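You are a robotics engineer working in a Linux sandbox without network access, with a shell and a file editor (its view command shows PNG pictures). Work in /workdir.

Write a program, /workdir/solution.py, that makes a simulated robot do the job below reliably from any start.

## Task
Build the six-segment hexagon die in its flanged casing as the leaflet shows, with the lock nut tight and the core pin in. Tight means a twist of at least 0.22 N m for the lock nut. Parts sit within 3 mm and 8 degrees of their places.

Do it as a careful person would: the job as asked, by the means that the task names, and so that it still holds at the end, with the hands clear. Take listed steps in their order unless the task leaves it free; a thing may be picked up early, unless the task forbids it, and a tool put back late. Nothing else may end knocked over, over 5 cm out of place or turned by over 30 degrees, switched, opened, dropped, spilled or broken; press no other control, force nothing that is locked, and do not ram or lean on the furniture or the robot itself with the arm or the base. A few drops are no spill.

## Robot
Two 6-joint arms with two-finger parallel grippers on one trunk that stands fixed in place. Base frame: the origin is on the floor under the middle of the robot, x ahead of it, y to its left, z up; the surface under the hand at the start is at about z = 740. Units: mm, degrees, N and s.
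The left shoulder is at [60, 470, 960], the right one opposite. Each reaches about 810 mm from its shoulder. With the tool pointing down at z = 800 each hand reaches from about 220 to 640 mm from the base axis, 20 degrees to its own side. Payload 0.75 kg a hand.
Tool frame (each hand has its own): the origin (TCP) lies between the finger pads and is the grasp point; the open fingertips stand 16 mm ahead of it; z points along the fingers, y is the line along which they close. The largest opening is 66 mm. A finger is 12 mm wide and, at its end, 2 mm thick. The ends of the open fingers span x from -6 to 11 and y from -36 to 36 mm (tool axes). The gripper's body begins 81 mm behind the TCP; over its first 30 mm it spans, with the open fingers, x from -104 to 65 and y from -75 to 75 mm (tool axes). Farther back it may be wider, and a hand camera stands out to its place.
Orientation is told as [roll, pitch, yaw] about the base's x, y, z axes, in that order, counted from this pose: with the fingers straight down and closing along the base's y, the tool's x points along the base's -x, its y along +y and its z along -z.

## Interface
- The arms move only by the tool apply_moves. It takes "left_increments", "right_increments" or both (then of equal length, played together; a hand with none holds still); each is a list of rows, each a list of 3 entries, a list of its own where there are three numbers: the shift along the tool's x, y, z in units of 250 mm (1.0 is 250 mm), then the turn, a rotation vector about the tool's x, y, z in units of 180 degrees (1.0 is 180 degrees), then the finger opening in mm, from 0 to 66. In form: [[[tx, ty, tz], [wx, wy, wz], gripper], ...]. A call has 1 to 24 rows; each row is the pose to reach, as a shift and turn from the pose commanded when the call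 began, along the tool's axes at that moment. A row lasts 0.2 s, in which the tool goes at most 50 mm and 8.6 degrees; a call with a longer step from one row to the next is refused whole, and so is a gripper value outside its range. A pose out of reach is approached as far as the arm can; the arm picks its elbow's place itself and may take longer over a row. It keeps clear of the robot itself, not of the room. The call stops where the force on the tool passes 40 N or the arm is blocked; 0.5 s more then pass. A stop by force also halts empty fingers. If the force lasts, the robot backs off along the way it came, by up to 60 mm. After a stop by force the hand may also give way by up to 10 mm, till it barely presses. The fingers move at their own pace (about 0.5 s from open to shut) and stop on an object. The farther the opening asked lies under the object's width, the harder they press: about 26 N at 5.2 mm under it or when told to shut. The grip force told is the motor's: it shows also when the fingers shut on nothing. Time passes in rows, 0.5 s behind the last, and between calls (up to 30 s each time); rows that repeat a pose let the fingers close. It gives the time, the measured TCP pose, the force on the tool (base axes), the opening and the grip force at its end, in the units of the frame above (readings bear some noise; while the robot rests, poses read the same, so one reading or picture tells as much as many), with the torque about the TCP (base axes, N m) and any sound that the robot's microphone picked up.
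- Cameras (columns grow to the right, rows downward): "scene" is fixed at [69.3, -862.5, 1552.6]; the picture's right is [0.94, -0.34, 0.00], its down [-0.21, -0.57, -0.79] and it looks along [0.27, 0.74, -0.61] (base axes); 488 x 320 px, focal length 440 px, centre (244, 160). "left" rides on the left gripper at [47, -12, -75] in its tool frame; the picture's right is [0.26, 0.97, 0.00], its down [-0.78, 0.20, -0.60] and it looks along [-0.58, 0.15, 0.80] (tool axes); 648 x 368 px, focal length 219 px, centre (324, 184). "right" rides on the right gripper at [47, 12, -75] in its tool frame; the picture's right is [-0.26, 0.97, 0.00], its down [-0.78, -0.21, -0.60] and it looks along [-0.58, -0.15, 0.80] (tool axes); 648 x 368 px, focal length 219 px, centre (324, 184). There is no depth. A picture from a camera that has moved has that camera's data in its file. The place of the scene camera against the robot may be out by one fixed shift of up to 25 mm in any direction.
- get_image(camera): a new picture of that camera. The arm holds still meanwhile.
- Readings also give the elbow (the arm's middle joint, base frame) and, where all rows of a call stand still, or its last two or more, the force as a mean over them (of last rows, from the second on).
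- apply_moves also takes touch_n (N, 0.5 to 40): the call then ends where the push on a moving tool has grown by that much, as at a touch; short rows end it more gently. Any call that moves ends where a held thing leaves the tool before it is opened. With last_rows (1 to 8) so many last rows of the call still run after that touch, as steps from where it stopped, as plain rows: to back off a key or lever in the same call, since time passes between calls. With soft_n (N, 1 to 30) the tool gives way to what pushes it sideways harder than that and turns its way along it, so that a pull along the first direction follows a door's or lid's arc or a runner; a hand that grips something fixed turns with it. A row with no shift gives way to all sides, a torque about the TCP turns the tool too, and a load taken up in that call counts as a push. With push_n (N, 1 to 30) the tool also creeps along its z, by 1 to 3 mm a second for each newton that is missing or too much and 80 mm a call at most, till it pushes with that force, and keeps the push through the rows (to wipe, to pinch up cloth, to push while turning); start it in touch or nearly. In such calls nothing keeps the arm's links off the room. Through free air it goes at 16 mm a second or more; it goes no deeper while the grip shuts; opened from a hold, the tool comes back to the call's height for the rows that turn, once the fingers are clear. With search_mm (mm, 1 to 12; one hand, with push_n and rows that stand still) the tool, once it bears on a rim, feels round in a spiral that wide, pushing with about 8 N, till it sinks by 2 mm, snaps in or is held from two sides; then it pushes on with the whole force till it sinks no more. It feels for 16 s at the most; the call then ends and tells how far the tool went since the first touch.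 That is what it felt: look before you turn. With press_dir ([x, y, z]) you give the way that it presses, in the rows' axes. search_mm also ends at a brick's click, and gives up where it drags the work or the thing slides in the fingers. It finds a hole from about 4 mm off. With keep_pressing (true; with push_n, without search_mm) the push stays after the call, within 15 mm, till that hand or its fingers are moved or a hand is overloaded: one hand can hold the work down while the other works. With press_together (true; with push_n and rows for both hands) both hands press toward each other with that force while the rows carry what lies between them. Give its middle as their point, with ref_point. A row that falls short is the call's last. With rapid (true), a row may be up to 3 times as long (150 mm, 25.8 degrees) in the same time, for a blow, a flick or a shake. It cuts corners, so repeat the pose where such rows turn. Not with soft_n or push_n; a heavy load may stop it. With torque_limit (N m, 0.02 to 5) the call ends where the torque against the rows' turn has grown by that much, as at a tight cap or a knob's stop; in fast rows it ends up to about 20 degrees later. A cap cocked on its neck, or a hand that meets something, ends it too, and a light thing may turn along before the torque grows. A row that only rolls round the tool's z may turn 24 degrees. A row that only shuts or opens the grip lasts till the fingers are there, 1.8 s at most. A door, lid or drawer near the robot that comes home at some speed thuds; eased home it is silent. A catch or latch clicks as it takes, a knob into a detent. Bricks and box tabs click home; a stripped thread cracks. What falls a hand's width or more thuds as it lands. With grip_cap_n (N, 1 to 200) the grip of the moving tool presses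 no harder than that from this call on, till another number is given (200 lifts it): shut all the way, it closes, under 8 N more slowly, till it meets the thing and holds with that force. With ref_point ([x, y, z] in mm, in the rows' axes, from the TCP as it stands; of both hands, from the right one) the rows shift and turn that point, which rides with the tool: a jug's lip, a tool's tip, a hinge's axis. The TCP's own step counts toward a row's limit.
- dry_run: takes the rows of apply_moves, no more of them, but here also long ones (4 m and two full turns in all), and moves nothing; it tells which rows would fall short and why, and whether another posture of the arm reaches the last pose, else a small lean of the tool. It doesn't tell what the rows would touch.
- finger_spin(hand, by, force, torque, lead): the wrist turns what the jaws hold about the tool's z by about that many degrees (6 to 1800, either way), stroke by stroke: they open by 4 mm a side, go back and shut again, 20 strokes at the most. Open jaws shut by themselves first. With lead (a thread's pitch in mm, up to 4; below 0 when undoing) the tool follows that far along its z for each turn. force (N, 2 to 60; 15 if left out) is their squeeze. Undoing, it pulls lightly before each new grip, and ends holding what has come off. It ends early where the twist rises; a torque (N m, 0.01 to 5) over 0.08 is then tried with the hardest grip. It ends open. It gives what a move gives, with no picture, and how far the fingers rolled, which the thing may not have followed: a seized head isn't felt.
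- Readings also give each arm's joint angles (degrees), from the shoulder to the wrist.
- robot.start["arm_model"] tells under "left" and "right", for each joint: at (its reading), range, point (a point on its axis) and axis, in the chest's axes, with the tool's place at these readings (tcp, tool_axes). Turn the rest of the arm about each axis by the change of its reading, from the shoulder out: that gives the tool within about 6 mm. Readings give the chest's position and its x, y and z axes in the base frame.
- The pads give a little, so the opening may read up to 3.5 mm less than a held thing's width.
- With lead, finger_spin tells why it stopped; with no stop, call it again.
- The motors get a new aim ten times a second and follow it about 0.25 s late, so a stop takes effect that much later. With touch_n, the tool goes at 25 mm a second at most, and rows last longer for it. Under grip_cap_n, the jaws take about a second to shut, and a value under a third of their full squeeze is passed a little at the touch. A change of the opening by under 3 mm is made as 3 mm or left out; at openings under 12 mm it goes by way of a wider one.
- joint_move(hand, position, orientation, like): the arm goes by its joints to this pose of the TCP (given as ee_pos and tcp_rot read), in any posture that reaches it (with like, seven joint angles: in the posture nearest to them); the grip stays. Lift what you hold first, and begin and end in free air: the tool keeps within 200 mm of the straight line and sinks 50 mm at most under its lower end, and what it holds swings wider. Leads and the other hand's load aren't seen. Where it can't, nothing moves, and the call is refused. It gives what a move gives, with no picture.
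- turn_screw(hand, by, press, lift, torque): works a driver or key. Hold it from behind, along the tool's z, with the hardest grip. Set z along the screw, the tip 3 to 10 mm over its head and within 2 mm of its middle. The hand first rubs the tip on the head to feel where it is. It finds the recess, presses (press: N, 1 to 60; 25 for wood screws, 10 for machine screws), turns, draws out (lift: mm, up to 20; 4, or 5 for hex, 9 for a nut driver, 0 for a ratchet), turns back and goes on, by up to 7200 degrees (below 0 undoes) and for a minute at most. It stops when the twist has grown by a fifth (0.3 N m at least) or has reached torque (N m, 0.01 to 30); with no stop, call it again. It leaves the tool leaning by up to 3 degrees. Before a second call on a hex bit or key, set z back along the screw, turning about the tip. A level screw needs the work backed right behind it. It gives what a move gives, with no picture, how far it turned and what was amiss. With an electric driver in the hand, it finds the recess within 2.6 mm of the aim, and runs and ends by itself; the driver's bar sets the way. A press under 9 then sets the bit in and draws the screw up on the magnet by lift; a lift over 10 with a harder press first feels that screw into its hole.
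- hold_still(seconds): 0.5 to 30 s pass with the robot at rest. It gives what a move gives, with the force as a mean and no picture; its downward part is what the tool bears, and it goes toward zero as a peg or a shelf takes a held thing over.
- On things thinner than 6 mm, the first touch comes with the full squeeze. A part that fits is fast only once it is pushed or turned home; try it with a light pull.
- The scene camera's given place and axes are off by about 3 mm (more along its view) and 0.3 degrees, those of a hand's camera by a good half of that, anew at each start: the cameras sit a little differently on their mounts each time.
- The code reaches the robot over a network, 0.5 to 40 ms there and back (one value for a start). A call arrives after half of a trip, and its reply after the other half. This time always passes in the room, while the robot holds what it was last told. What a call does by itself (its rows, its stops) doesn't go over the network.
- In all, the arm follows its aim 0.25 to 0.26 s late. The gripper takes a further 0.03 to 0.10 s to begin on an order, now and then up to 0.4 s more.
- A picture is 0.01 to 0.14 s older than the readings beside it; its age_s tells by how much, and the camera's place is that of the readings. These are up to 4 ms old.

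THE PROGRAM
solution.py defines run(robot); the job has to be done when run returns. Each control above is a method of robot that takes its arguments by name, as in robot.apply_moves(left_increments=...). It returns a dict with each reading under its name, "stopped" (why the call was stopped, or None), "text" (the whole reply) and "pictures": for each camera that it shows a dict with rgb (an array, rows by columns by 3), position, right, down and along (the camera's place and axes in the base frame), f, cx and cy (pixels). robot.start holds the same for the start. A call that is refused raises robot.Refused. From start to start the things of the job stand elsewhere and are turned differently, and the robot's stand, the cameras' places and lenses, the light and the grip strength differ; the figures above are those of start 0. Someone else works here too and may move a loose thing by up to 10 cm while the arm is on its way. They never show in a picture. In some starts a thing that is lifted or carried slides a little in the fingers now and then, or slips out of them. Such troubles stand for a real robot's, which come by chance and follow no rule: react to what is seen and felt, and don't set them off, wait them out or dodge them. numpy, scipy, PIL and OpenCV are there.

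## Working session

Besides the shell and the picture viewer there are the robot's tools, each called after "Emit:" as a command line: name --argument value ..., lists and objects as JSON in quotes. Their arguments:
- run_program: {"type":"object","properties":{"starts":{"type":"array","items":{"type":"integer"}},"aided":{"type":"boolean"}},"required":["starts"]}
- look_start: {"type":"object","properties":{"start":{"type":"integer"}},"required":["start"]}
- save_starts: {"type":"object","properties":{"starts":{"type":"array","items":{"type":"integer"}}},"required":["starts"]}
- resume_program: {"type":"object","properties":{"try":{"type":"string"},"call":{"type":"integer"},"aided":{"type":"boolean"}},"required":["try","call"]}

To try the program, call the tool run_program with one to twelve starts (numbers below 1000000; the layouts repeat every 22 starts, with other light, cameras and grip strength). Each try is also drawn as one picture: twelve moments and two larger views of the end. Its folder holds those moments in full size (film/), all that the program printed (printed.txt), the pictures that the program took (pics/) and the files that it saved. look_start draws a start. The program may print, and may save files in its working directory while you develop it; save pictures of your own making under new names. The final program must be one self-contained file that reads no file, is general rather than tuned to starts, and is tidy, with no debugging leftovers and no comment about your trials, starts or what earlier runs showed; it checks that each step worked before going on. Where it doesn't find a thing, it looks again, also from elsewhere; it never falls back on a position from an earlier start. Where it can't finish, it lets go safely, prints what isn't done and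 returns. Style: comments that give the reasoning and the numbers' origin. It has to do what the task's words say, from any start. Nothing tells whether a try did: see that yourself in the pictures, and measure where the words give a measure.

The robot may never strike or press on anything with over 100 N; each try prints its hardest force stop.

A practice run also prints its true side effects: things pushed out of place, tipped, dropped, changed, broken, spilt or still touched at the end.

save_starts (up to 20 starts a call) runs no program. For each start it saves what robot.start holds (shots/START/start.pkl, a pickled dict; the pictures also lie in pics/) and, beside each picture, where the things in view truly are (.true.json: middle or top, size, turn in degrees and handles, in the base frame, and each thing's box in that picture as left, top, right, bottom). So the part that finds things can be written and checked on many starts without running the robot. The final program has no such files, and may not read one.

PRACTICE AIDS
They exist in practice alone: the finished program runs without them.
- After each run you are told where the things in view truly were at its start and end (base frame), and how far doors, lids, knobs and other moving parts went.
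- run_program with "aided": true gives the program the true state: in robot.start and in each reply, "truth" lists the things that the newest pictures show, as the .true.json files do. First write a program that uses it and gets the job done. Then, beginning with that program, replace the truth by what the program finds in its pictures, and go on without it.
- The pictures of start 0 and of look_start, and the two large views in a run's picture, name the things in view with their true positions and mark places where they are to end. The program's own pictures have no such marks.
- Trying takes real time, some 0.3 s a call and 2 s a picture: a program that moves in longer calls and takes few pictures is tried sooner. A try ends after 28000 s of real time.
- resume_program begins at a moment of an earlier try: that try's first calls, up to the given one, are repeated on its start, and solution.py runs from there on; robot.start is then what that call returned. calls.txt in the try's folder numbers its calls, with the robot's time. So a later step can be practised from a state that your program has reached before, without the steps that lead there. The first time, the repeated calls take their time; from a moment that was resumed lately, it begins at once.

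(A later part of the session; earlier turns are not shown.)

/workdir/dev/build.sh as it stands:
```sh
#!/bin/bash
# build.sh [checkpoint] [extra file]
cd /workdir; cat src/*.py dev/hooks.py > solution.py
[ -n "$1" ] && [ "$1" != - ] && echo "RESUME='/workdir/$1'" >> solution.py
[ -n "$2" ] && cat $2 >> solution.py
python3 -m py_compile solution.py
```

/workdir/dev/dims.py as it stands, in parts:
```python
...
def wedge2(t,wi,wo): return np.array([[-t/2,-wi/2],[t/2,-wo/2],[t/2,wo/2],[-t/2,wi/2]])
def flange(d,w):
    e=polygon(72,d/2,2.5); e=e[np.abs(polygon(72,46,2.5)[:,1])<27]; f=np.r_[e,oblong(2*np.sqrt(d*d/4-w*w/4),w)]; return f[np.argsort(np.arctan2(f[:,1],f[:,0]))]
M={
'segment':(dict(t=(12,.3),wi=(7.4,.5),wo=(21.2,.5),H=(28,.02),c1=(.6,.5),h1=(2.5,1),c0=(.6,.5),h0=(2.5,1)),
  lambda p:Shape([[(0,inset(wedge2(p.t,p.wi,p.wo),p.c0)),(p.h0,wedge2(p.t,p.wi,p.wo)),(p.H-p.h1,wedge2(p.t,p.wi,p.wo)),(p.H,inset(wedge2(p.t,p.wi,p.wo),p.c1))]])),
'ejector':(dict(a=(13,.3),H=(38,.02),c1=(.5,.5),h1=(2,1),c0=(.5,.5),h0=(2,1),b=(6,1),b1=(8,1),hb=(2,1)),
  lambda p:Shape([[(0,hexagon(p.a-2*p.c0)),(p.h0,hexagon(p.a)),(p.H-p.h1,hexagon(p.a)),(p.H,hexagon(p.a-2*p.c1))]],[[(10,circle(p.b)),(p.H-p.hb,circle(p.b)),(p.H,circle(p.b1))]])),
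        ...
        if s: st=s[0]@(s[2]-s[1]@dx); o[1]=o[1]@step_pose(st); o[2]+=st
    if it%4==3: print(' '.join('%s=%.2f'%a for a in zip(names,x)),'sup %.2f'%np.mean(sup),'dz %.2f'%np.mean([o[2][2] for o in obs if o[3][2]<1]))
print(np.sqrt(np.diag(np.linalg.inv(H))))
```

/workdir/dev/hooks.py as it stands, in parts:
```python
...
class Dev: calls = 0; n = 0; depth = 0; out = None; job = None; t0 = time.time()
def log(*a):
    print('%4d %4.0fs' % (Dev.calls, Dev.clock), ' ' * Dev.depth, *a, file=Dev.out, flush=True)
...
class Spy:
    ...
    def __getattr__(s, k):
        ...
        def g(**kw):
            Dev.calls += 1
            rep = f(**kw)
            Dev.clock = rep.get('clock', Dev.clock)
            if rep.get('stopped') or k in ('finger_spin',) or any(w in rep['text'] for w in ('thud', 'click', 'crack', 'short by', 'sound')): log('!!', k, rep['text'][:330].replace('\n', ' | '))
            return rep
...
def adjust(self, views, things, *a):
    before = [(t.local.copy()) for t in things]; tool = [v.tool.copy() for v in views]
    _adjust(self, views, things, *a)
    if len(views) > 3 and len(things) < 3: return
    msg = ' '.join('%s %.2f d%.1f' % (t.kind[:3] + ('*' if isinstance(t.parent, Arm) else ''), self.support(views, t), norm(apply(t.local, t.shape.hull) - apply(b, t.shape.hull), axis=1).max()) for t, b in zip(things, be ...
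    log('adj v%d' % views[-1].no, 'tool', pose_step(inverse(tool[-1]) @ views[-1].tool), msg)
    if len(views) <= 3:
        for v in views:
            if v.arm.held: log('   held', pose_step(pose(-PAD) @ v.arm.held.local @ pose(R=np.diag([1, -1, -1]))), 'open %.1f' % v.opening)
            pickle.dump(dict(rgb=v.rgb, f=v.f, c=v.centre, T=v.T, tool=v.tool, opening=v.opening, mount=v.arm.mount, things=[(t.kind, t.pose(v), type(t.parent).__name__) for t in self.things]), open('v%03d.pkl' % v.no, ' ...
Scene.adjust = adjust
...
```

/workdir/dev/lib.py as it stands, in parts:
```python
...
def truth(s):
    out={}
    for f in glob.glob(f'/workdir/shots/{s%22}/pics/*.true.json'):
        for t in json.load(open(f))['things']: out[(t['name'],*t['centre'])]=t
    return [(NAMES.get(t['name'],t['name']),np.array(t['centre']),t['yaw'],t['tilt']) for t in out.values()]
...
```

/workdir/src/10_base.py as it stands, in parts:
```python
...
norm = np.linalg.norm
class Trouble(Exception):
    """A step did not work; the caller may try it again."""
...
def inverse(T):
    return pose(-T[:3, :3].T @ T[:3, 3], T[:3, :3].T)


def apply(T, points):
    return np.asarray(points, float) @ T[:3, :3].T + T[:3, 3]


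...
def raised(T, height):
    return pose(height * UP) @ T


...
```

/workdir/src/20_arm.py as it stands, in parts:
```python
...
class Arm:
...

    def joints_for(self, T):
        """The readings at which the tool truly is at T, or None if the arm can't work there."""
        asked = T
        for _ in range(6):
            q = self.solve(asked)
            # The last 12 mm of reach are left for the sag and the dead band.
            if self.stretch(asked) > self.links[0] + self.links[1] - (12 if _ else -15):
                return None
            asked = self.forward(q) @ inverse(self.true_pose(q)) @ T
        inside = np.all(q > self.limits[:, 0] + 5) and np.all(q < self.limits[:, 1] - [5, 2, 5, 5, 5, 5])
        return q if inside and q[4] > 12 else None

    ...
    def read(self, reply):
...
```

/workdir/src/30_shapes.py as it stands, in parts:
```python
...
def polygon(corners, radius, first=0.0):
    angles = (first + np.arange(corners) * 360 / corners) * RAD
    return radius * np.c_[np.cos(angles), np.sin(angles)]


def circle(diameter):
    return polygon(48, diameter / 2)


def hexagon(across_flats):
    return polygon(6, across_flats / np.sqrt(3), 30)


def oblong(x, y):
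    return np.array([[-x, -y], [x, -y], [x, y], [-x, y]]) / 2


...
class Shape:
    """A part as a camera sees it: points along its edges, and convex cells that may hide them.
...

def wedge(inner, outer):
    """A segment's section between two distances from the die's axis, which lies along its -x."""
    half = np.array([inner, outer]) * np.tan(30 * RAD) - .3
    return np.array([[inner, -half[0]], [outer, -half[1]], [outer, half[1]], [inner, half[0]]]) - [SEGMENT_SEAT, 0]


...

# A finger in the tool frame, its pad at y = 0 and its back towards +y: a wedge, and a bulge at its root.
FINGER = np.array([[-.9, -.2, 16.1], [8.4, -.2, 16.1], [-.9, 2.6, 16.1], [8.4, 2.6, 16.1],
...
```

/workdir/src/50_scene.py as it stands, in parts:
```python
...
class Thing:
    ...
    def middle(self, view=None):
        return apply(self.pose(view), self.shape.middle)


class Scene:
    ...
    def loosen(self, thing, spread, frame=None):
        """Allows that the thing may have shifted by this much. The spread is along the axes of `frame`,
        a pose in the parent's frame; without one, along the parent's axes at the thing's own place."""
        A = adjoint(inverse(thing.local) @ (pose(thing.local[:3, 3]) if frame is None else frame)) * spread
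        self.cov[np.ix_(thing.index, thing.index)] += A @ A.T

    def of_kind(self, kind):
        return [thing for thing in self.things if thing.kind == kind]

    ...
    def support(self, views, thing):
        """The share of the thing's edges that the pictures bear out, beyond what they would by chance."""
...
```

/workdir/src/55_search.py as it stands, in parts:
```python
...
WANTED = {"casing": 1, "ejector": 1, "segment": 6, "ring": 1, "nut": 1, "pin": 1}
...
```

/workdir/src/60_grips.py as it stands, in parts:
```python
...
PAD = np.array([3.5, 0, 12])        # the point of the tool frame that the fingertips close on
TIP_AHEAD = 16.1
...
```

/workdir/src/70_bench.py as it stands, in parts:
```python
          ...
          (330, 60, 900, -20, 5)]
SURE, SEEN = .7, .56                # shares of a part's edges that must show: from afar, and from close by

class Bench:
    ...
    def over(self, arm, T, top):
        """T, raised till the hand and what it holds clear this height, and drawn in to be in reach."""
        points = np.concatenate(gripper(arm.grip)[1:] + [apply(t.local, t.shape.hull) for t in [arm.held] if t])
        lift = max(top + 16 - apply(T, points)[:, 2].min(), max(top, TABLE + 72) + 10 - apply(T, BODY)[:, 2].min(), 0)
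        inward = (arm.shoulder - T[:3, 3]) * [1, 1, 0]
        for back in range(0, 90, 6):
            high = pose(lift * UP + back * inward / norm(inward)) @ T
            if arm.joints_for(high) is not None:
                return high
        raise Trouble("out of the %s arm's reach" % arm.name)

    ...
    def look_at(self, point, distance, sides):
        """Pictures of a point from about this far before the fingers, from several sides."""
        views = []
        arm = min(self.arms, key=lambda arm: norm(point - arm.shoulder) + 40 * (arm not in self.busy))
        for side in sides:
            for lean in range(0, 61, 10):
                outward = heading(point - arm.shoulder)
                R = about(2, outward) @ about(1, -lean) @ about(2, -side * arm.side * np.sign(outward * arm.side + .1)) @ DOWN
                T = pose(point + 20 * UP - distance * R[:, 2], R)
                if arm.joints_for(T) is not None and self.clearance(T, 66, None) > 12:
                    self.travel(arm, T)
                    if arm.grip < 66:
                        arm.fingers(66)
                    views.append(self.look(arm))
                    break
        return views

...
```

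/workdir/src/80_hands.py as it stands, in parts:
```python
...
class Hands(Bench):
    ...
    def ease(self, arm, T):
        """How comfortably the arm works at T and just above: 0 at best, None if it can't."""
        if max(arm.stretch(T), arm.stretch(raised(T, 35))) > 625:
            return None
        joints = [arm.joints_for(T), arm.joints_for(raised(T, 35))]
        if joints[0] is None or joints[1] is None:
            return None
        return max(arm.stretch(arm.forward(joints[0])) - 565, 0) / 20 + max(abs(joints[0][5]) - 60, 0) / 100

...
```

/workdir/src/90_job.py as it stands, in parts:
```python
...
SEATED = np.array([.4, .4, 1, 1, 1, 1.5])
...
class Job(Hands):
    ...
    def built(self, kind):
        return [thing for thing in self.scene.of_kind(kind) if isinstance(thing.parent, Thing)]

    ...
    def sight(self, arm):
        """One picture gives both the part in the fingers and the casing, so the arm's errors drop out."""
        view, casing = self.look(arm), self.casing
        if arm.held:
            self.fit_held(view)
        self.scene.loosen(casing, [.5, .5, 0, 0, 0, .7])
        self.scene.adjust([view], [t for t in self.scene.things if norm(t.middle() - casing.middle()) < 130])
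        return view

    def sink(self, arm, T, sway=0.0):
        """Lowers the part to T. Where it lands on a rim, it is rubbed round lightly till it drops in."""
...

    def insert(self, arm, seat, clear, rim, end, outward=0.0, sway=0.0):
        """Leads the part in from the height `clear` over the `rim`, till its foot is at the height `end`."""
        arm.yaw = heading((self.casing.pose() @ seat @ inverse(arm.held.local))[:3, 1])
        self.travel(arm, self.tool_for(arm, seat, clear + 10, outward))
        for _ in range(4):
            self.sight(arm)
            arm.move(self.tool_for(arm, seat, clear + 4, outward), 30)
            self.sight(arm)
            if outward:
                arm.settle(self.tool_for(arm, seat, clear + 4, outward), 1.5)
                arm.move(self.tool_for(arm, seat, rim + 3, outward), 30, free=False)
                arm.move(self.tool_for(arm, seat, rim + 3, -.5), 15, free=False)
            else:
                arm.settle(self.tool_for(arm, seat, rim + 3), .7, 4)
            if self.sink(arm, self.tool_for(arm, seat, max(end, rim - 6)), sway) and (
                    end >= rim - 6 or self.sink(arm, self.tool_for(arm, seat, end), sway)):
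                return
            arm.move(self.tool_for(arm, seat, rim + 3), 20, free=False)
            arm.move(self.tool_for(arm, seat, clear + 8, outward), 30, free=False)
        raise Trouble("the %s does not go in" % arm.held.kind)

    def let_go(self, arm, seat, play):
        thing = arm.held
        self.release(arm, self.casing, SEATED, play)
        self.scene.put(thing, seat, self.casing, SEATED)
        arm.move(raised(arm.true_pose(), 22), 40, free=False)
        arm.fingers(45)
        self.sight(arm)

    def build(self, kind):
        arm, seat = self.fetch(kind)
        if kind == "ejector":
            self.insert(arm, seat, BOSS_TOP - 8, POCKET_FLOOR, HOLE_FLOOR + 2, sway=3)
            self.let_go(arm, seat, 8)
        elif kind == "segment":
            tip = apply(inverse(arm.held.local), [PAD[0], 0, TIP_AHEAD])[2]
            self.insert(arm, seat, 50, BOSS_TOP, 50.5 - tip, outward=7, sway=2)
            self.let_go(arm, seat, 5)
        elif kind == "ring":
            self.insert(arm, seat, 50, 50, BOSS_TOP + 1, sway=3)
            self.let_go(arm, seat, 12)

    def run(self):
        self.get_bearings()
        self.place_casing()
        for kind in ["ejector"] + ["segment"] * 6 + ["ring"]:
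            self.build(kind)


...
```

View /workdir/v/a.png

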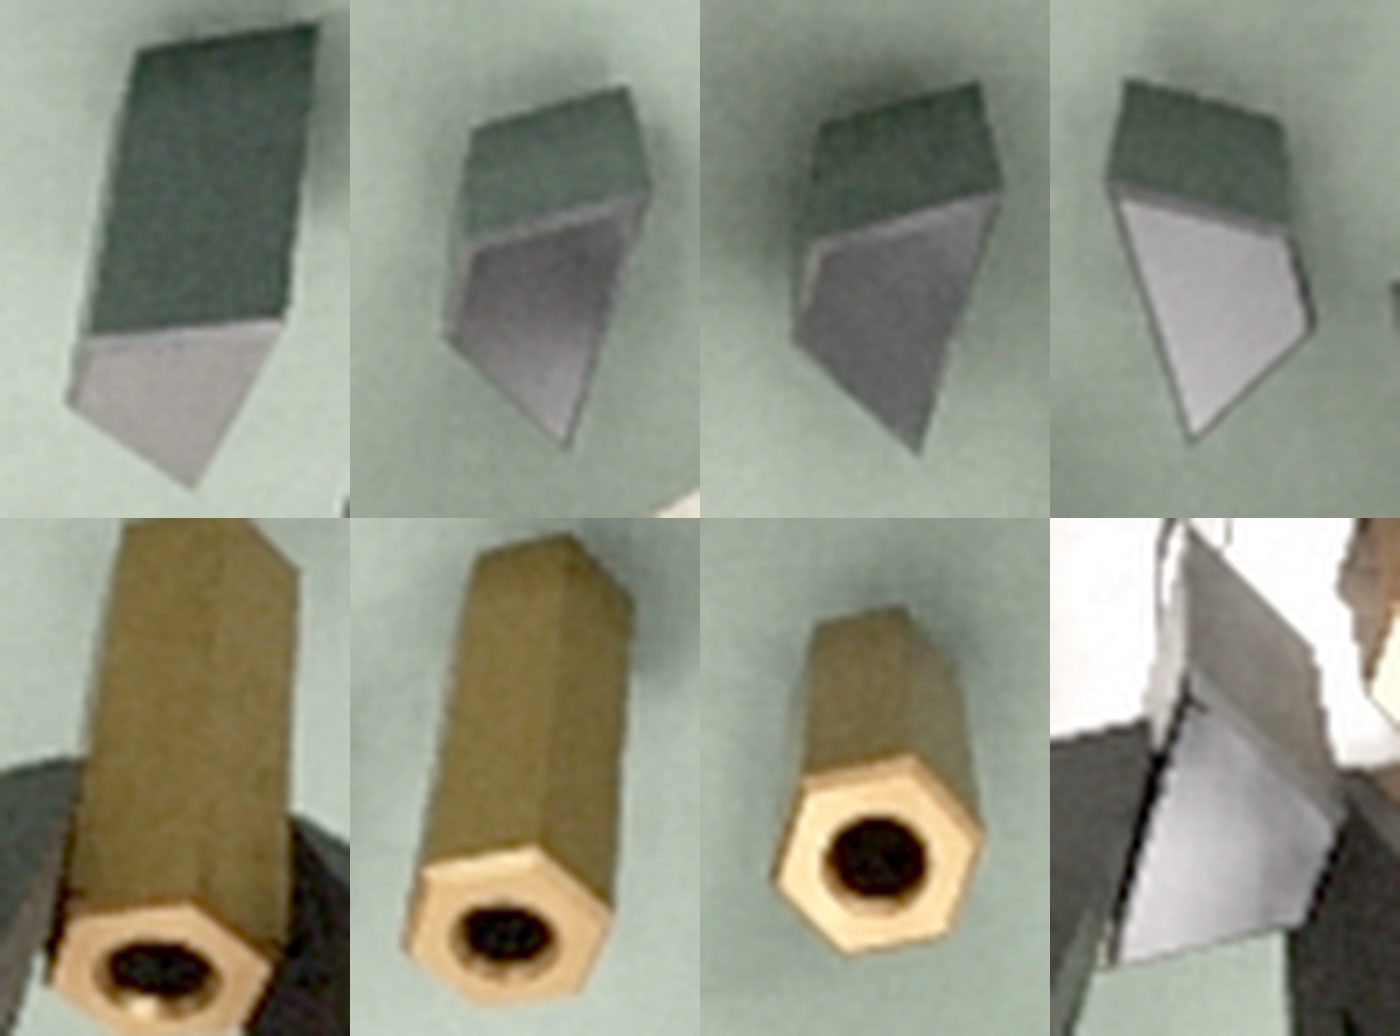

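```bash
cd /workdir; python3 - <<'E'
s=open('dev/dims.py').read()
s=s.replace("c1=(.6,.5),h1=(2.5,1),c0=(.6,.5),h0=(2.5,1))","c1=(.9,.001),h1=(.9,.001),c0=(.9,.001),h0=(.9,.001))")
s=s.replace("c1=(.5,.5),h1=(2,1),c0=(.5,.5),h0=(2,1),b=(6,1),b1=(8,1),hb=(2,1)","c1=(.7,.001),h1=(.7,.001),c0=(.7,.001),h0=(.7,.001),b=(6.3,.001),b1=(7.7,.001),hb=(.8,.001)")
s=s.replace("'ejector':(","'seg2':(dict(t=(12,.3),wi=(7.4,.5),wo=(21.2,.5),lo=(.9,.5),H=(27.1,.5)),lambda p:Shape([[(p.lo,wedge2(p.t,p.wi,p.wo)),(p.H,wedge2(p.t,p.wi,p.wo))]])),\n'ej2':(dict(a=(13,.3),lo=(.7,.5),H=(37.3,.5),b=(7,1)),lambda p:Shape([[(p.lo,hexagon(p.a)),(p.H,hexagon(p.a))]],[[(10,circle(p.b)),(p.H,circle(p.b))]])),\n'cas2':(dict(D=(92,.05),W=(58,.3),lo=(.5,.5),hf=(22,1),B=(50,1),Bt=(48.4,1),H=(34,.05),pf=(22,1),P=(38.8,.5),hb=(7,1),A=(14.4,.4)),lambda p:Shape([[(p.lo,flange(p.D,p.W)),(p.hf,flange(p.D,p.W))],[(p.hf,circle(p.B)),(p.H-1,circle(p.B)),(p.H,circle(p.Bt))]],[[(p.pf,hexagon(p.P)),(p.H,hexagon(p.P))],[(p.hb,hexagon(p.A)),(p.pf,hexagon(p.A))]])),\n'ejector':(",1)
s=s.replace("obs=[]","kind={'seg2':'segment','ej2':'ejector','cas2':'casing'}.get(kind,kind); obs=[]")
s=s.replace("if it%4==3:","if it==11:").replace("if o[3][2]<1]))","if o[3][2]<1]),'sd %.2f'%np.std([o[2][2] for o in obs if o[3][2]<1]),'held dz',np.array([o[2][2] for o in obs if o[3][2]>1]))").replace("print(np.sqrt(np.diag(np.linalg.inv(H))))","")
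open('dev/dims.py','w').write(s)
E
for k in segment seg2 ejector ej2 cas2; do python3 dev/dims.py $k 011|tail -1; done; python3 dev/ov.py 011 7 275,40,375,150 21p 23p 24p 31p
```

```text
t=11.98 wi=7.96 wo=21.59 H=28.04 c1=0.91 h1=0.91 c0=0.91 h0=0.91 sup 0.78 dz 0.23 sd 0.61 held dz [-0.10  1.59 -0.98 -0.41  0.70  0.45 -0.07  0.33  0.25  0.38  0.87]
t=11.88 wi=7.45 wo=21.23 lo=0.56 H=27.47 sup 0.82 dz -0.01 sd 0.60 held dz [-0.09 -0.76 -1.04 -0.31  0.57  0.68  0.63  0.46  0.42  0.40  0.84]
a=13.47 H=38.02 c1=0.71 h1=0.71 c0=0.71 h0=0.71 b=6.31 b1=7.71 hb=0.81 sup 0.80 dz 0.19 sd 0.18 held dz [-0.58 -0.56 -0.37]
a=13.38 lo=0.68 H=37.50 b=6.31 sup 0.80 dz 0.09 sd 0.23 held dz [-0.62 -0.11 -0.30]
D=92.03 W=58.58 lo=0.05 hf=21.55 B=50.03 Bt=48.26 H=34.05 pf=20.77 P=39.26 hb=6.11 A=15.02 sup 0.79 dz 0.21 sd 0.19 held dz [ 0.12]
```

View /workdir/v/a.png

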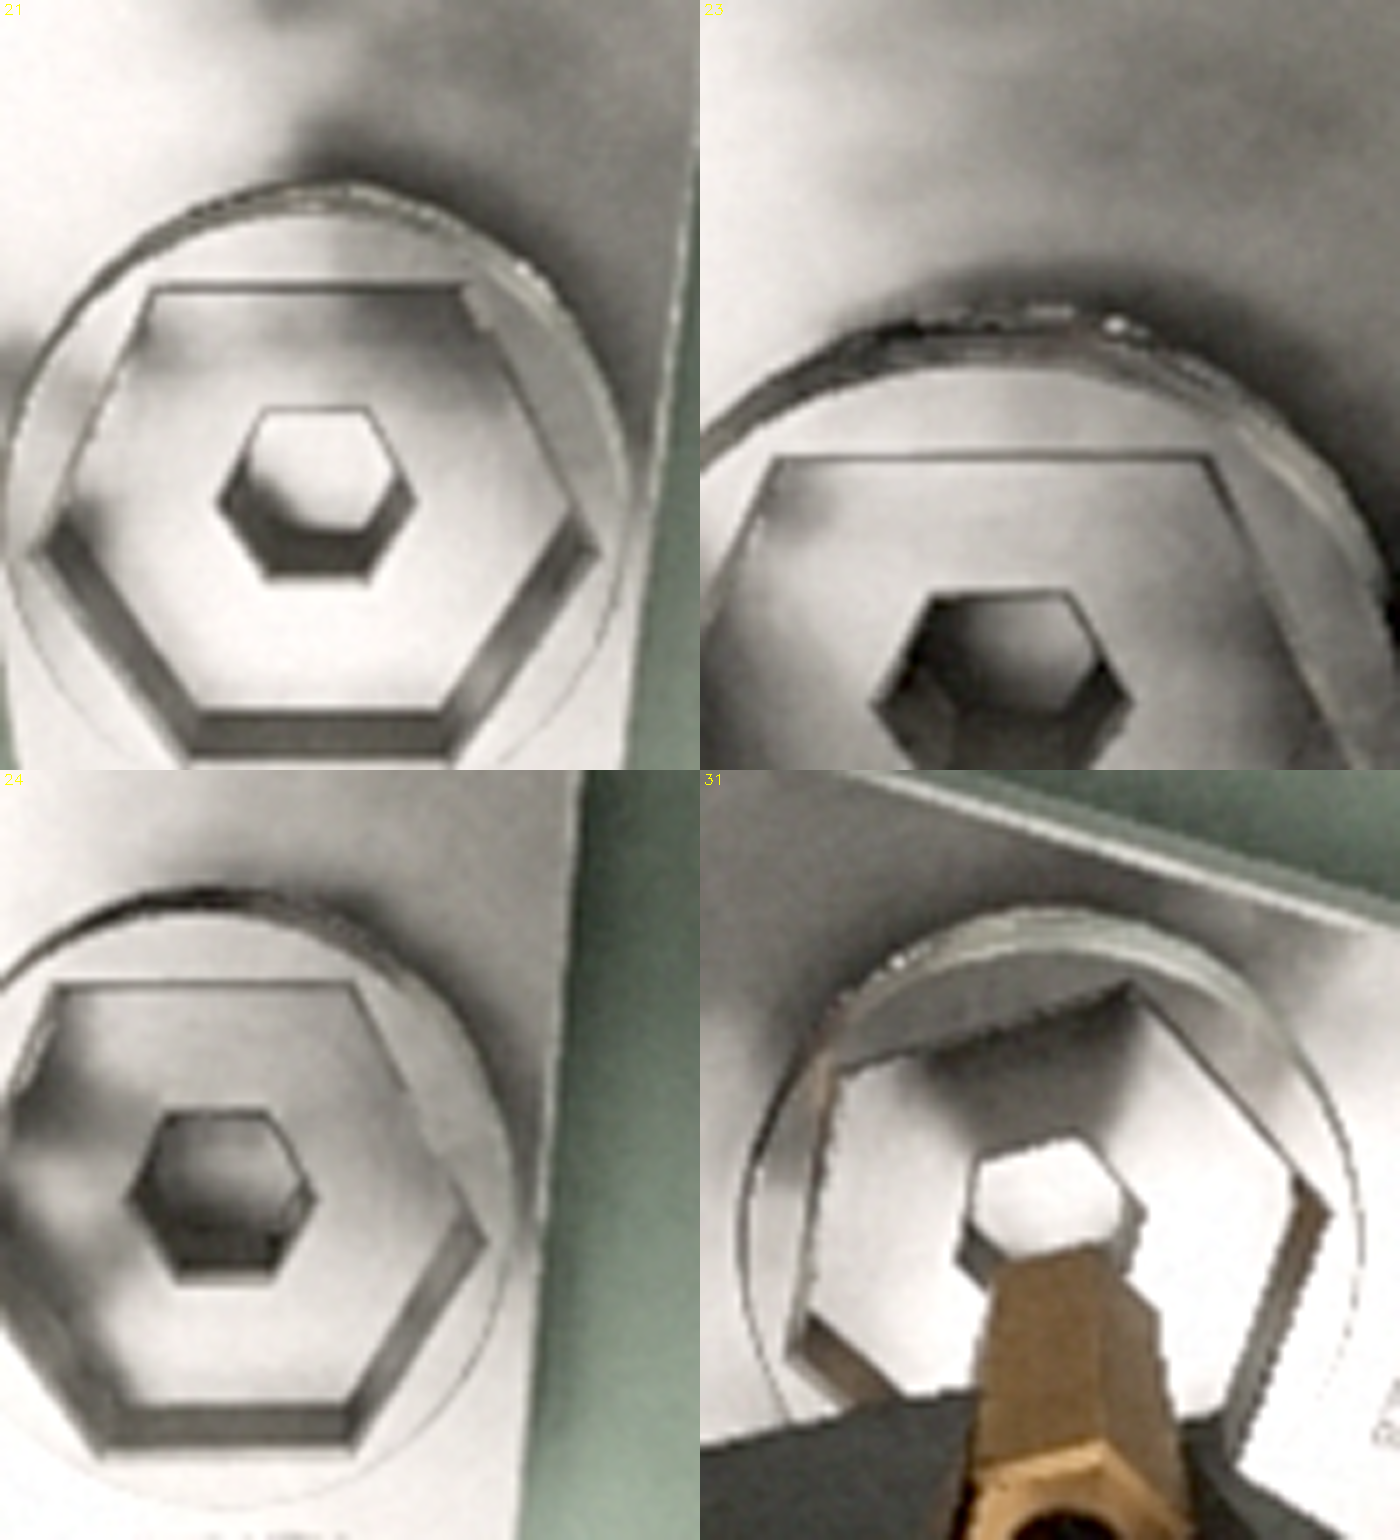

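```bash
cd /workdir; python3 - <<'E'
p='src/30_shapes.py'; s=open(p).read()
a=s.index('def wedge('); b=s.index('# A finger in the tool')
s=s[:a]+'''# The parts' sizes were measured in the hand cameras' pictures. A small chamfer shows as one edge.
SEGMENT_SEAT = 12.9                 # from the die's axis to the middle of a seated segment
HOLE_FLOOR, POCKET_FLOOR, BOSS_TOP = 6.0, 22.0, 34.0
WEDGE = np.array([[-5.95, -3.7], [5.95, -10.6], [5.95, 10.6], [-5.95, 3.7]])     # the die's axis lies along -x
FLANGE = np.r_[polygon(72, 46, 2.5)[np.abs(polygon(72, 46, 2.5)[:, 1]) < 28], oblong(71.2, 58.3)]
FLANGE = FLANGE[np.argsort(np.arctan2(FLANGE[:, 1], FLANGE[:, 0]))]
SHAPES = {
    "casing": Shape([[(0, FLANGE), (21.6, FLANGE)], [(21.6, circle(50)), (33, circle(50)), (BOSS_TOP, circle(48.3))]],
                    [[(21.5, hexagon(39)), (BOSS_TOP, hexagon(39))], [(HOLE_FLOOR, hexagon(14.8)), (21.5, hexagon(14.8))]], 180),
    "ejector": Shape([[(.6, hexagon(13.4)), (37.4, hexagon(13.4))]], [[(.6, circle(6.4)), (37.4, circle(6.4))]], 60),
    "segment": Shape([[(.55, WEDGE), (27.45, WEDGE)]]),
    "ring": Shape([[(0, circle(49)), (16, circle(49))]], [[(0, hexagon(39.2)), (16, hexagon(39.2))]], 60),
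    "nut": Shape([[(0, circle(58)), (30, circle(58))]],
                 [[(0, circle(51)), (26, circle(51))], [(26, circle(25)), (30, circle(25))]], 0),
    "pin": Shape([[(0, circle(6)), (53, circle(6))], [(53, circle(12)), (66, circle(12))]], period=0),
    "block": Shape([[(0, oblong(98, 56)), (26, oblong(98, 56))]], period=180),
}

'''+s[b:]
open(p,'w').write(s)

p='src/20_arm.py'; s=open(p).read()
s=s.replace('''    def joints_for(self, T):
        """The readings at which the tool truly is at T, or None if the arm can't work there."""''','''    def joints_for(self, T, spare=3.0):
        """The readings at which the tool truly is at T, with so much reach to spare; else None."""''')
s=s.replace('''            # The last 12 mm of reach are left for the sag and the dead band.
''','').replace("(12 if _ else -15)","(spare if _ else -25)")
open(p,'w').write(s)

p='src/70_bench.py'; s=open(p).read()
s=s.replace("SURE, SEEN = .7, .56 ","SURE, SEEN = .66, .45")
s=s.replace("if arm.joints_for(high) is not None:","if arm.joints_for(high, 8) is not None:").replace("if arm.joints_for(T) is not None and","if arm.joints_for(T, 15) is not None and")
open(p,'w').write(s)

p='src/80_hands.py'; s=open(p).read()
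s=s.replace("joints = [arm.joints_for(T), arm.joints_for(raised(T, 35))]","joints = [arm.joints_for(T, 12), arm.joints_for(raised(T, 35), 12)]")
open(p,'w').write(s)

p='src/90_job.py'; s=open(p).read()
s=s.replace('''        self.scene.loosen(casing, [.5, .5, 0, 0, 0, .7])
''','''        self.scene.loosen(casing, [.5, .5, 0, 0, 0, .7])
        for thing in self.scene.things:
            if thing.parent is casing:
                self.scene.loosen(thing, SEATED / 2)
''')
s=s.replace('''    def insert(self, arm, seat, clear, rim, end, outward=0.0, sway=0.0):
        """Leads the part in from the height `clear` over the `rim`, till its foot is at the height `end`."""
''','''    def insert(self, arm, seat, clear, rim, floor, outward=0.0, sway=0.0):
        """Leads the part in from the height `clear` over the `rim`, till it is home or the fingertips
        are down at `floor`."""
''')
s=s.replace('''            if outward:
''','''            tip = apply(inverse(arm.held.local), [PAD[0], 0, TIP_AHEAD])[2]
            end = max(seat[2, 3] + 1, floor - tip)
            if outward:
''')
s=s.replace('''            self.insert(arm, seat, BOSS_TOP - 8, POCKET_FLOOR, HOLE_FLOOR + 2, sway=3)''','''            self.insert(arm, seat, BOSS_TOP - 8, POCKET_FLOOR, BOSS_TOP + 2, sway=3)''')
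s=s.replace('''            tip = apply(inverse(arm.held.local), [PAD[0], 0, TIP_AHEAD])[2]
            self.insert(arm, seat, 50, BOSS_TOP, 50.5 - tip,''','''            self.insert(arm, seat, 50, BOSS_TOP, 50.8,''')
s=s.replace("self.insert(arm, seat, 50, 50, BOSS_TOP + 1, sway=3)","self.insert(arm, seat, 50, 50, BOSS_TOP + 2, sway=3)")
s=s.replace('''["segment"] * 6 + ["ring"]:
            self.build(kind)''','''["segment"] * 6 + ["ring", "nut"]:
            while len(self.built(kind)) < WANTED[kind]:
                self.build(kind)''').replace('["ejector"] + ["segment"] * 6 + ["ring", "nut"]','["ejector", "segment", "ring", "nut"]')
s=s.replace('''            self.let_go(arm, seat, 12)
''','''            self.let_go(arm, seat, 12)
        else:
            raise Trouble("not written")
''')
open(p,'w').write(s)

p='dev/hooks.py'; s=open(p).read()
s=s.replace('''            Dev.clock = rep.get('clock', Dev.clock)
''','''            Dev.clock = rep.get('clock', Dev.clock); Dev.truth = rep.get('truth')
''')
s=s.replace('''            pickle.dump(dict(rgb''','''            if getattr(Dev, 'truth', None) and (v.arm.held or any(isinstance(t.parent, Thing) for t in things)):
                tr = Dev.truth['things'] if isinstance(Dev.truth, dict) else Dev.truth
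                c = [t for t in tr if t['name'] == 'flanged casing']
                if c:
                    off = self.of_kind('casing')[0].middle() - c[0]['centre']; msg = ''
                    for t in things:
                        if t.parent is not None and t.kind != 'casing':
                            k = [u for u in tr if u['name'].endswith(t.kind)]
                            if k: u = min(k, key=lambda u: norm(u['centre'] + off - t.middle(v))); msg += ' %s z%d t%d%s' % (t.kind[:3], u['centre'][2], u['tilt'], (t.middle(v) - off - u['centre']))
                    log('   truth', msg)
            pickle.dump(dict(rgb''')
s=s.replace("% (t.kind[:3] + ('*' if isinstance(t.parent, Arm) else ''), self.support(views, t), norm(apply(t.local, t.shape.hull) - apply(b, t.shape.hull), axis=1).max()) for t, b in zip(things, before))","% (t.kind[:3] + ('*' if isinstance(t.parent, Arm) else ''), self.support(views, t), norm(apply(t.local, t.shape.hull) - apply(b, t.shape.hull), axis=1).max()) for t, b in zip(things, before) if self.support(views, t) > 0 or t.parent)")
open(p,'w').write(s)
E
cat > dev/lg.sh <<'E'
#!/bin/bash
# lg.sh RUN [from call] [to call] [grep -v pattern]: compact log
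f=$(ls -d /workdir/runs/$1*|head -1)/log.txt
awk -v a=${2:-0} -v b=${3:-99999} '($1+0>=a && $1+0<=b) || $1!~/^[0-9]+$/' $f | grep -v -E -e "${4:-confirm|fingers|mv [0-9]* miss|CHECKP}" -e '^ *[~^]+ *$' | sed -e 's/  */ /g' -e 's/\[ /[/g' -e 's/^ \([0-9]*\) [0-9]*s/\1/' | cut -c1-${W:-160}
E
chmod +x dev/lg.sh; dev/build.sh
```

```text
(no output)
```

Emit:
run_program --starts '[0,2,4]' --aided true

```text
start 0: the program ran to its end; ended at 419 s after 247 calls; force stops 0; side effects: none; picture: runs/012_start0/film.png
truly, at the start (base frame, mm): flanged casing middle [333.0, -122.0, 757.0], turned 169.0 degrees; hex ejector middle [540.0, 58.0, 759.0], turned 121.0 degrees; carbide segment middle [384.0, -45.0, 754.0], turned 35.0 degrees; carbide segment middle [460.0, 226.0, 754.0], turned -21.0 degrees; carbide segment middle [518.0, 276.0, 754.0], turned 130.0 degrees; carbide segment middle [551.0, 22.0, 754.0], turned 65.0 degrees; carbide segment middle [336.0, -6.0, 754.0], turned -152.0 degrees; carbide segment middle [453.0, 38.0, 754.0], turned 98.0 degrees; clamp ring middle [400.0, 194.0, 748.0], turned -173.0 degrees; core pin middle [556.0, -133.0, 779.0], turned -100.0 degrees; lock nut middle [428.0, -212.0, 755.0], turned 102.0 degrees; pin block middle [559.0, -112.0, 753.0], turned -100.0 degrees; blue piercing punch middle [510.0, 421.0, 779.0], turned -90.0 degrees; keeper disc middle [390.0, 475.0, 748.0], turned -75.0 degrees; thumb nut middle [285.0, 500.0, 748.0], turned -90.0 degrees; punch stand middle [510.0, 465.0, 752.0], turned -90.0 degrees
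truly, at the end (base frame, mm): flanged casing middle [277.0, 54.0, 757.0], turned -179.0 degrees; carbide segment middle [471.0, 223.0, 746.0], turned 159.0 degrees; carbide segment middle [518.0, 276.0, 754.0], turned 130.0 degrees; carbide segment middle [551.0, 22.0, 754.0], turned 65.0 degrees; clamp ring middle [400.0, 194.0, 748.0], turned -173.0 degrees; lock nut middle [428.0, -212.0, 755.0], turned 102.0 degrees; punch stand middle [510.0, 465.0, 752.0], turned -90.0 degrees; keeper disc middle [390.0, 475.0, 748.0], turned -75.0 degrees; thumb nut middle [285.0, 500.0, 748.0], turned -90.0 degrees; leaflet middle [730.0, -10.0, 873.0], turned -93.0 degrees; pin block middle [559.0, -112.0, 753.0], turned -100.0 degrees; cassette base middle [415.0, 630.0, 769.0], turned -90.0 degrees
EXC Trouble("the left arm's move ended early (stopped in row 4 (left hand): the held thing left the tool; the commanded pose is now the measured one)")
calls 247 real 534

start 2: the program ran to its end; ended at 150 s after 77 calls; force stops 0; side effects: hex case is still touched; picture: runs/012_start2/film.png
truly, at the start (base frame, mm): flanged casing middle [509.0, 43.0, 757.0], turned -76.0 degrees; hex ejector middle [467.0, -167.0, 759.0], turned -66.0 degrees; carbide segment middle [353.0, 124.0, 754.0], turned 9.0 degrees; carbide segment middle [454.0, 192.0, 754.0], turned 100.0 degrees; carbide segment middle [429.0, 82.0, 754.0], turned -157.0 degrees; carbide segment middle [530.0, 163.0, 754.0], turned 133.0 degrees; carbide segment middle [434.0, -11.0, 754.0], turned 137.0 degrees; clamp ring middle [603.0, -162.0, 748.0], turned 72.0 degrees; core pin middle [611.0, -87.0, 779.0], turned -91.0 degrees; lock nut middle [470.0, -108.0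, 755.0], turned -1.0 degrees; blue piercing punch middle [560.0, 471.0, 779.0], turned -90.0 degrees; pin block middle [611.0, -66.0, 753.0], turned -91.0 degrees; yellow hexagon punch middle [560.0, 515.0, 778.0], turned -90.0 degrees; keeper disc middle [440.0, 525.0, 748.0], turned -75.0 degrees; thumb nut middle [335.0, 550.0, 748.0], turned -90.0 degrees; punch stand middle [560.0, 515.0, 752.0], turned -90.0 degrees
truly, at the end (base frame, mm): flanged casing middle [349.0, 31.0, 758.0], turned -114.0 degrees; carbide segment middle [530.0, 163.0, 754.0], turned 133.0 degrees; carbide segment middle [434.0, -11.0, 754.0], turned 137.0 degrees; clamp ring middle [603.0, -162.0, 748.0], turned 72.0 degrees; core pin middle [611.0, -87.0, 779.0], turned -91.0 degrees; lock nut middle [470.0, -108.0, 755.0], turned -1.0 degrees; pin block middle [611.0, -66.0, 753.0], turned -91.0 degrees; leaflet middle [783.0, 28.0, 873.0], turned -89.0 degrees
EXC Trouble("the left arm's move ended early (stopped in row 10 (left hand): the arm was blocked; the commanded pose is now the measured one)")
calls 77 real 237

start 4: the program ran to its end; ended at 411 s after 252 calls; force stops 0; side effects: none; picture: runs/012_start4/film.png
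truly, at the start (base frame, mm): flanged casing middle [412.0, 99.0, 757.0], turned 22.0 degrees; hex ejector middle [348.0, 7.0, 759.0], turned 42.0 degrees; carbide segment middle [467.0, -3.0, 754.0], turned 7.0 degrees; carbide segment middle [475.0, -81.0, 754.0], turned -70.0 degrees; carbide segment middle [493.0, 271.0, 754.0], turned 162.0 degrees; carbide segment middle [501.0, -35.0, 754.0], turned -105.0 degrees; carbide segment middle [555.0, 141.0, 754.0], turned 90.0 degrees; carbide segment middle [528.0, 28.0, 754.0], turned -94.0 degrees; clamp ring middle [423.0, 274.0, 748.0], turned -134.0 degrees; core pin middle [631.0, -103.0, 779.0], turned -105.0 degrees; lock nut middle [314.0, -89.0, 755.0], turned 128.0 degrees; blue piercing punch middle [560.0, 471.0, 779.0], turned -90.0 degrees; keeper disc middle [440.0, 525.0, 748.0], turned -75.0 degrees; thumb nut middle [335.0, 550.0, 748.0], turned -90.0 degrees; yellow hexagon punch middle [560.0, 515.0, 778.0], turned -90.0 degrees; punch stand middle [560.0, 515.0, 752.0], turned -90.0 degrees
truly, at the end (base frame, mm): flanged casing middle [412.0, 99.0, 757.0], turned 22.0 degrees; carbide segment middle [403.0, 107.0, 776.0], turned 144.0 degrees; carbide segment middle [475.0, -81.0, 754.0], turned -70.0 degrees; carbide segment middle [400.0, 94.0, 776.0], turned -157.0 degrees; carbide segment middle [501.0, -35.0, 754.0], turned -105.0 degrees; carbide segment middle [468.0, 142.0, 754.0], turned 81.0 degrees; carbide segment middle [410.0, 86.0, 776.0], turned -98.0 degrees; clamp ring middle [423.0, 274.0, 748.0], turned -134.0 degrees; core pin middle [631.0, -103.0, 779.0], turned -105.0 degrees; lock nut middle [314.0, -89.0, 755.0], turned 128.0 degrees; pin block middle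 [636.0, -83.0, 753.0], turned -105.0 degrees; leaflet middle [797.0, 83.0, 873.0], turned -89.0 degrees; blue piercing punch middle [560.0, 471.0, 779.0], turned -90.0 degrees; keeper disc middle [440.0, 525.0, 748.0], turned -75.0 degrees; yellow hexagon punch middle [560.0, 515.0, 778.0], turned -90.0 degrees; punch stand middle [560.0, 515.0, 752.0], turned -90.0 degrees
EXC Trouble("the left arm's move ended early (stopped in row 5 (left hand): the held thing left the tool; the commanded pose is now the measured one)")
calls 252 real 483
```

```bash
cd /workdir; W=130 dev/lg.sh 012_start0 225 247 'confirm|CHECKP|File|^    [a-zA-Z(]' | head -48; echo; W=130 dev/lg.sh 012_start4 240 252 'confirm|CHECKP|File|^    [a-zA-Z(]'| head -24; echo;  W=130 dev/lg.sh 012_start2 68 77 'confirm|CHECKP|File|^    [a-zA-Z(]'| head -20; grep -h -B1 truth runs/012_start[04]/log.txt | grep -v -e '^--' -e adj | sed 's/  */ /g' | cut -c1-120 | head -50
```

```text
225 mv 6 miss [-0.3 -0.3 0.8 -0.2 -0.1 -0.1] F [0.6 -0.5 -1.1]
226 adj v50 tool [-0.1 0.1 0.6 0.0 0.1 0.0] eje 0.84 d0.4 seg 0.68 d0.1 cas 0.75 d0.2 seg 0.67 d0.4 seg* 0.78 d0.3
226 held [0.3 0.2 24.9 -0.1 -0.3 90.2] open 10.9
226 truth eje z767 t0[0.1 0.2 -1.1] seg z776 t0[-0.3 0.2 0.6] seg z776 t0[0.2 0.2 -0.1] seg z807 t0[0.7 -0.3 0.3]
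227 mv 16 c miss [-1.5 0.6 -1.2 0.2 0.2 0.0] F [0.9 -1.3 -1.6]
228 mv 9 c miss [0.1 2.2 -0.4 0.3 0.0 -0.0] F [0.9 -3.2 -0.6]
228 > sink left [268.6 39.8 807.1] y31 2
229 mv 8 c miss [-0.2 0.8 -2.2 0.2 -0.0 -0.0] F [0.4 0.5 -1.0]
230 < sink True [-0.0 0.4 -1.0 -0.0 -0.0 -0.0]
230 > let_go left [-6.4 11.2 22.0] y120 5
231 fingers 17 -> 17.9 0.0
232 mv 22 c miss [-0.1 0.6 -0.7 0.2 0.1 -0.0] F [-0.2 -2.8 -0.4]
233 fingers 45 -> 44.9 0.1
234 adj v51 tool [0.0 0.0 0.2 -0.0 0.1 0.0] eje 0.78 d0.3 seg 0.78 d0.6 cas 0.77 d0.1 seg 0.66 d0.3 seg 0.64 d1.8
234 truth eje z767 t0[0.0 0.1 -1.2] seg z776 t0[-0.2 1.2 1.1] seg z776 t0[0.2 0.1 0.1] seg z776 t0[0.6 0.1 -1.7]
234 > build segment
234 > pick left segment@[450.5 227.8 754.0] grip(lean 0 w 12)
237 fingers 28 -> 27.9 0.1
238 adj v52 tool [0.6 -0.5 -0.5 0.0 0.0 0.1] rin 0.79 d0.0 seg 0.62 d0.0 seg 0.77 d0.5
239 mv 21 miss [1.4 0.4 -0.1 0.1 0.0 0.2] F [0.6 -1.0 -0.6]
240 adj v53 tool [0.1 -0.3 -0.5 0.0 0.1 -0.0] rin 0.67 d0.0 seg 0.69 d0.0 seg 0.79 d0.1
241 mv 6 miss [0.6 -1.7 1.0 -0.1 -0.3 0.0] F [-1.0 0.9 -0.7]
242 mv 2 miss [0.1 -0.1 -0.5 -0.1 0.2 0.0] F [0.8 0.1 -0.9]
243 mv 14 c miss [0.3 0.2 -0.3 -0.1 0.1 0.1] F [1.6 -0.2 -0.1]
244 fingers 0 -> 10.9 26.4
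245 mv 25 miss [1.0 -0.7 1.1 -0.1 -0.1 -0.0] F [-0.5 -0.3 -1.2]
245 < pick True 
245 > insert left [-12.9 0.0 22.0] y180 50 34.00 50.80
246 !! apply_moves clock: 418.7 | left_ee_pos: [456.7, 215.4, 841.3] | left_tcp_rot: [3.7, 0.4, -109.0] | left_wrist_force: [-0.2,
247 TROUBLE the left arm's move ended early (stopped in row 4 (left hand): the held thing left the tool; the commanded pose is now
247 TROUBLE the left arm's move ended early (stopped in row 4 (left hand): the held thing left the tool; the commanded pose is now
247 Traceback (most recent call last):
<run_path>.Trouble: the left arm's move ended early (stopped in row 4 (left hand): the held thing left the tool; the commanded pos


240 adj v51 tool [-0.1 -0.0 -0.1 0.1 -0.0 0.0] seg 0.00 d0.0 seg 0.83 d0.5 eje 0.00 d0.0 seg 0.00 d0.0 seg 0.00 d0.0
240 truth seg z776 t0[-0.2 0.4 0.0] eje z767 t0[0.0 0.0 0.1] seg z776 t0[-1.1 0.0 -0.1] seg z776 t0[-0.1 0.3 -0.0]
241 mv 18 miss [0.3 0.1 -0.2 -0.1 -0.0 -0.1] F [-0.8 1.3 -0.2]
242 adj v52 tool [0.0 0.0 0.1 0.0 0.0 -0.0] seg 0.00 d0.0 seg 0.79 d0.3 eje 0.00 d0.0 seg 0.00 d0.0 seg 0.00 d0.0
242 truth seg z776 t0[-0.2 0.4 0.0] eje z767 t0[0.0 0.0 0.1] seg z776 t0[-1.1 0.0 -0.1] seg z776 t0[-0.1 0.3 -0.0]
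243 mv 6 miss [-1.1 1.8 1.3 0.3 0.1 -0.1] F [3.0 -2.0 -0.5]
244 mv 2 miss [1.9 -1.0 5.3 -0.0 -0.3 -0.1] F [0.5 -0.9 -1.3]
245 mv 9 c miss [0.5 -0.4 -2.8 0.1 0.0 -0.1] F [-1.3 0.4 -1.2]
246 mv 3 miss [-0.8 0.5 -2.6 0.4 0.4 0.0] F [2.1 -1.1 0.0]
247 mv 3 miss [-1.4 0.2 -5.0 -0.1 0.1 -0.1] F [-3.2 3.3 0.6]
248 fingers 0 -> 10.8 25.2
249 mv 20 miss [1.7 -1.0 2.0 -0.2 -0.4 0.1] F [-2.5 2.1 -0.8]
249 < pick True 
249 > insert left [6.4 11.2 22.0] y60 50 34.00 50.80
251 !! apply_moves clock: 410.8 | left_ee_pos: [433.5, 123.4, 847.5] | left_tcp_rot: [1.3, -0.7, -7.9] | left_wrist_force: [-0.4, 
252 TROUBLE the left arm's move ended early (stopped in row 5 (left hand): the held thing left the tool; the commanded pose is now
252 TROUBLE the left arm's move ended early (stopped in row 5 (left hand): the held thing left the tool; the commanded pose is now
252 Traceback (most recent call last):
<run_path>.Trouble: the left arm's move ended early (stopped in row 5 (left hand): the held thing left the tool; the commanded pos


68 adj v20 tool [-0.5 0.1 0.3 -0.0 -0.2 0.0] nut 0.31 d0.1 seg 0.85 d0.1 cas 0.59 d0.3 seg 0.73 d0.1 blo 0.55 d0.2
69 mv 4 miss [-0.6 0.5 -0.9 -0.0 0.2 0.1] F [-1.5 0.3 1.3]
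70 mv 15 c miss [0.5 -0.1 -1.7 0.0 0.1 0.1] F [-2.7 3.3 1.2]
71 mv 2 miss [-0.5 0.6 -1.7 -0.1 -0.0 0.1] F [-2.4 1.2 1.7]
72 mv 2 miss [-0.9 0.8 -1.8 0.2 0.3 0.0] F [0.5 -1.5 0.9]
73 fingers 0 -> 48.4 21.1
74 mv 23 miss [5.6 -5.1 23.1 -1.5 -1.7 0.2] F [4.7 -4.8 -5.0]
74 < pick True 
74 > set_down left [336.0 16.0 740.0] y60
76 !! apply_moves clock: 149.7 | left_ee_pos: [352.0, 32.6, 783.0] | left_tcp_rot: [-4.6, -11.5, -81.6] | left_wrist_force: [-4.3,
77 TROUBLE the left arm's move ended early (stopped in row 10 (left hand): the arm was blocked; the commanded pose is now the meas
77 TROUBLE the left arm's move ended early (stopped in row 10 (left hand): the arm was blocked; the commanded pose is now the meas
77 Traceback (most recent call last):
<run_path>.Trouble: the left arm's move ended early (stopped in row 10 (left hand): the arm was blocked; the commanded pose is now

 78 148s held [ 0.6 -0.2 28.7 0.0 -0.9 13.9] open 48.5
 78 148s truth 
 102 188s held [ 11.9 0.4 29.8 26.1 7.6 147.8] open 12.8
 102 188s truth eje z776 t1[3.5 2.3 0.8]
 122 218s held [-0.2 0.4 32.9 -0.5 0.0 90.3] open 12.8
 122 218s truth eje z794 t0[ 0.4 -0.0 -0.1]
 124 219s held [-0.3 0.3 32.8 -0.7 -0.2 90.6] open 12.8
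 124 219s truth eje z788 t0[ 0.3 -0.1 0.3]
 134 234s truth eje z767 t0[ 0.0 -0.0 -0.8]
 137 238s truth eje z767 t0[ 0.0 -0.0 -0.8]
 139 240s truth eje z767 t0[ 0.0 -0.0 -0.8]
 149 255s held [ -1.3 0.1 24.1 0.8 -0.5 -89.5] open 10.9
 149 255s truth eje z767 t0[ 0.2 -0.2 -1.1] seg z814 t0[ 0.1 -0.4 0.6]
 151 257s held [ -1.2 0.1 24.3 0.9 0.1 -89.4] open 10.9
 151 257s truth eje z767 t0[ 0.3 -0.3 -1.6] seg z808 t1[ 0.2 -0.3 0.8]
 158 267s truth eje z767 t0[ 0.3 -0.3 -2.0] seg z776 t0[ 0.2 -0.3 -0.5]
 165 283s truth eje z767 t0[ 0.3 -0.3 -2.1] seg z776 t0[ 0.2 -0.2 -0.5]
 167 285s truth eje z767 t0[ 0.3 -0.3 -2.1] seg z776 t0[ 0.2 -0.2 -0.5]
 177 302s held [ 0.3 -0.2 24.4 1.3 -0.5 -89.9] open 10.9
 177 302s truth eje z767 t0[ 0.3 0.0 -2.0] seg z814 t1[-0.2 -0.2 2.2] seg z776 t0[ 0.3 -0.0 -1.0]
 179 304s held [ 0.1 -0.4 25.1 1.4 -0.2 -90.0] open 10.9
 179 304s truth eje z767 t0[ 0.2 0.2 -2.1] seg z808 t1[-0.6 -0.3 0.9] seg z776 t0[ 0.4 0.0 -1.5]
 187 319s truth eje z767 t0[ 0.3 0.2 -1.9] seg z776 t0[-0.7 0.3 1.0] seg z776 t0[ 0.5 -0.0 -1.6]
 207 354s truth eje z767 t0[-0.1 0.2 -0.7] seg z776 t0[-0.5 0.2 0.6] seg z776 t0[ 0.3 0.1 -0.5]
 207 354s truth eje z767 t0[-0.1 0.2 -0.7] seg z776 t0[-0.5 0.2 0.6] seg z776 t0[ 0.3 0.1 -0.5]
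 207 354s truth eje z767 t0[-0.1 0.2 -0.7] seg z776 t0[-0.5 0.2 0.6] seg z776 t0[ 0.3 0.1 -0.5]
 224 386s held [ 0.3 0.3 25.1 -0.1 -0.0 90.2] open 10.9
 224 386s truth eje z767 t0[ 0.1 0.2 -0.8] seg z776 t0[-0.4 0.2 0.6] seg z776 t0[ 0.2 0.1 -0.4] seg z814 t0[-0.1 0.8 0.2
 226 387s held [ 0.3 0.2 24.9 -0.1 -0.3 90.2] open 10.9
 226 387s truth eje z767 t0[ 0.1 0.2 -1.1] seg z776 t0[-0.3 0.2 0.6] seg z776 t0[ 0.2 0.2 -0.1] seg z807 t0[ 0.7 -0.3 0.
 234 401s truth eje z767 t0[ 0.0 0.1 -1.2] seg z776 t0[-0.2 1.2 1.1] seg z776 t0[0.2 0.1 0.1] seg z776 t0[ 0.6 0.1 -1.7]
 80 154s held [ 1.2 0.3 32.8 -0.3 0.1 30.3] open 13.0
 80 154s truth eje z799 t1[-0.3 0.5 1.3]
 82 156s held [ 0.9 0.4 32.9 -0.5 -0.1 30.6] open 13.0
 82 156s truth eje z789 t0[-0.2 0.6 0.3]
 90 170s truth eje z767 t0[ 0.2 -0.1 -0.8]
 106 194s held [ 0.1 0.2 27.0 0.6 -0.8 -89.9] open 10.8
 106 194s truth seg z815 t0[-0.9 -0.2 0.0] eje z767 t0[ 0.2 -0.0 -0.4]
 108 196s held [ 0.0 0.2 27.3 0.5 -0.5 -89.9] open 10.8
 108 196s truth seg z808 t1[-0.3 -0.5 -0.3] eje z767 t0[ 0.2 0.1 -0.0]
 116 207s truth seg z776 t0[-0.7 -0.0 -1.0] eje z767 t0[-0.8 0.1 0.2]
 122 217s truth seg z776 t0[-0.7 0.0 -0.9] eje z767 t0[-0.8 0.1 0.2]
 124 219s truth seg z776 t0[-0.7 0.0 -0.9] eje z767 t0[-0.8 0.1 0.2]
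 134 235s held [ 8.8 -2.6 22.1 25.2 7.1 148.5] open 17.3
 134 235s truth seg z776 t0[-0.9 0.2 0.2] eje z767 t0[-0.8 0.0 0.1] seg z773 t0[-1.3 -0.5 0.1]
 140 243s truth seg z776 t0[-0.9 0.2 0.2] eje z767 t0[-0.8 -0.0 0.1]
 144 250s truth seg z776 t0[-0.9 0.2 0.2] eje z767 t0[-0.7 -0.0 0.1]
 146 252s truth seg z776 t0[-0.9 0.2 0.2] eje z767 t0[-0.7 -0.0 0.1]
 156 269s held [-0.5 0.2 27.8 -0.2 0.0 90.1] open 10.8
 156 269s truth seg z776 t0[-0.8 0.2 0.1] eje z767 t0[-0.7 -0.1 0.1] seg z815 t0[-0.5 0.4 -0.1]
```

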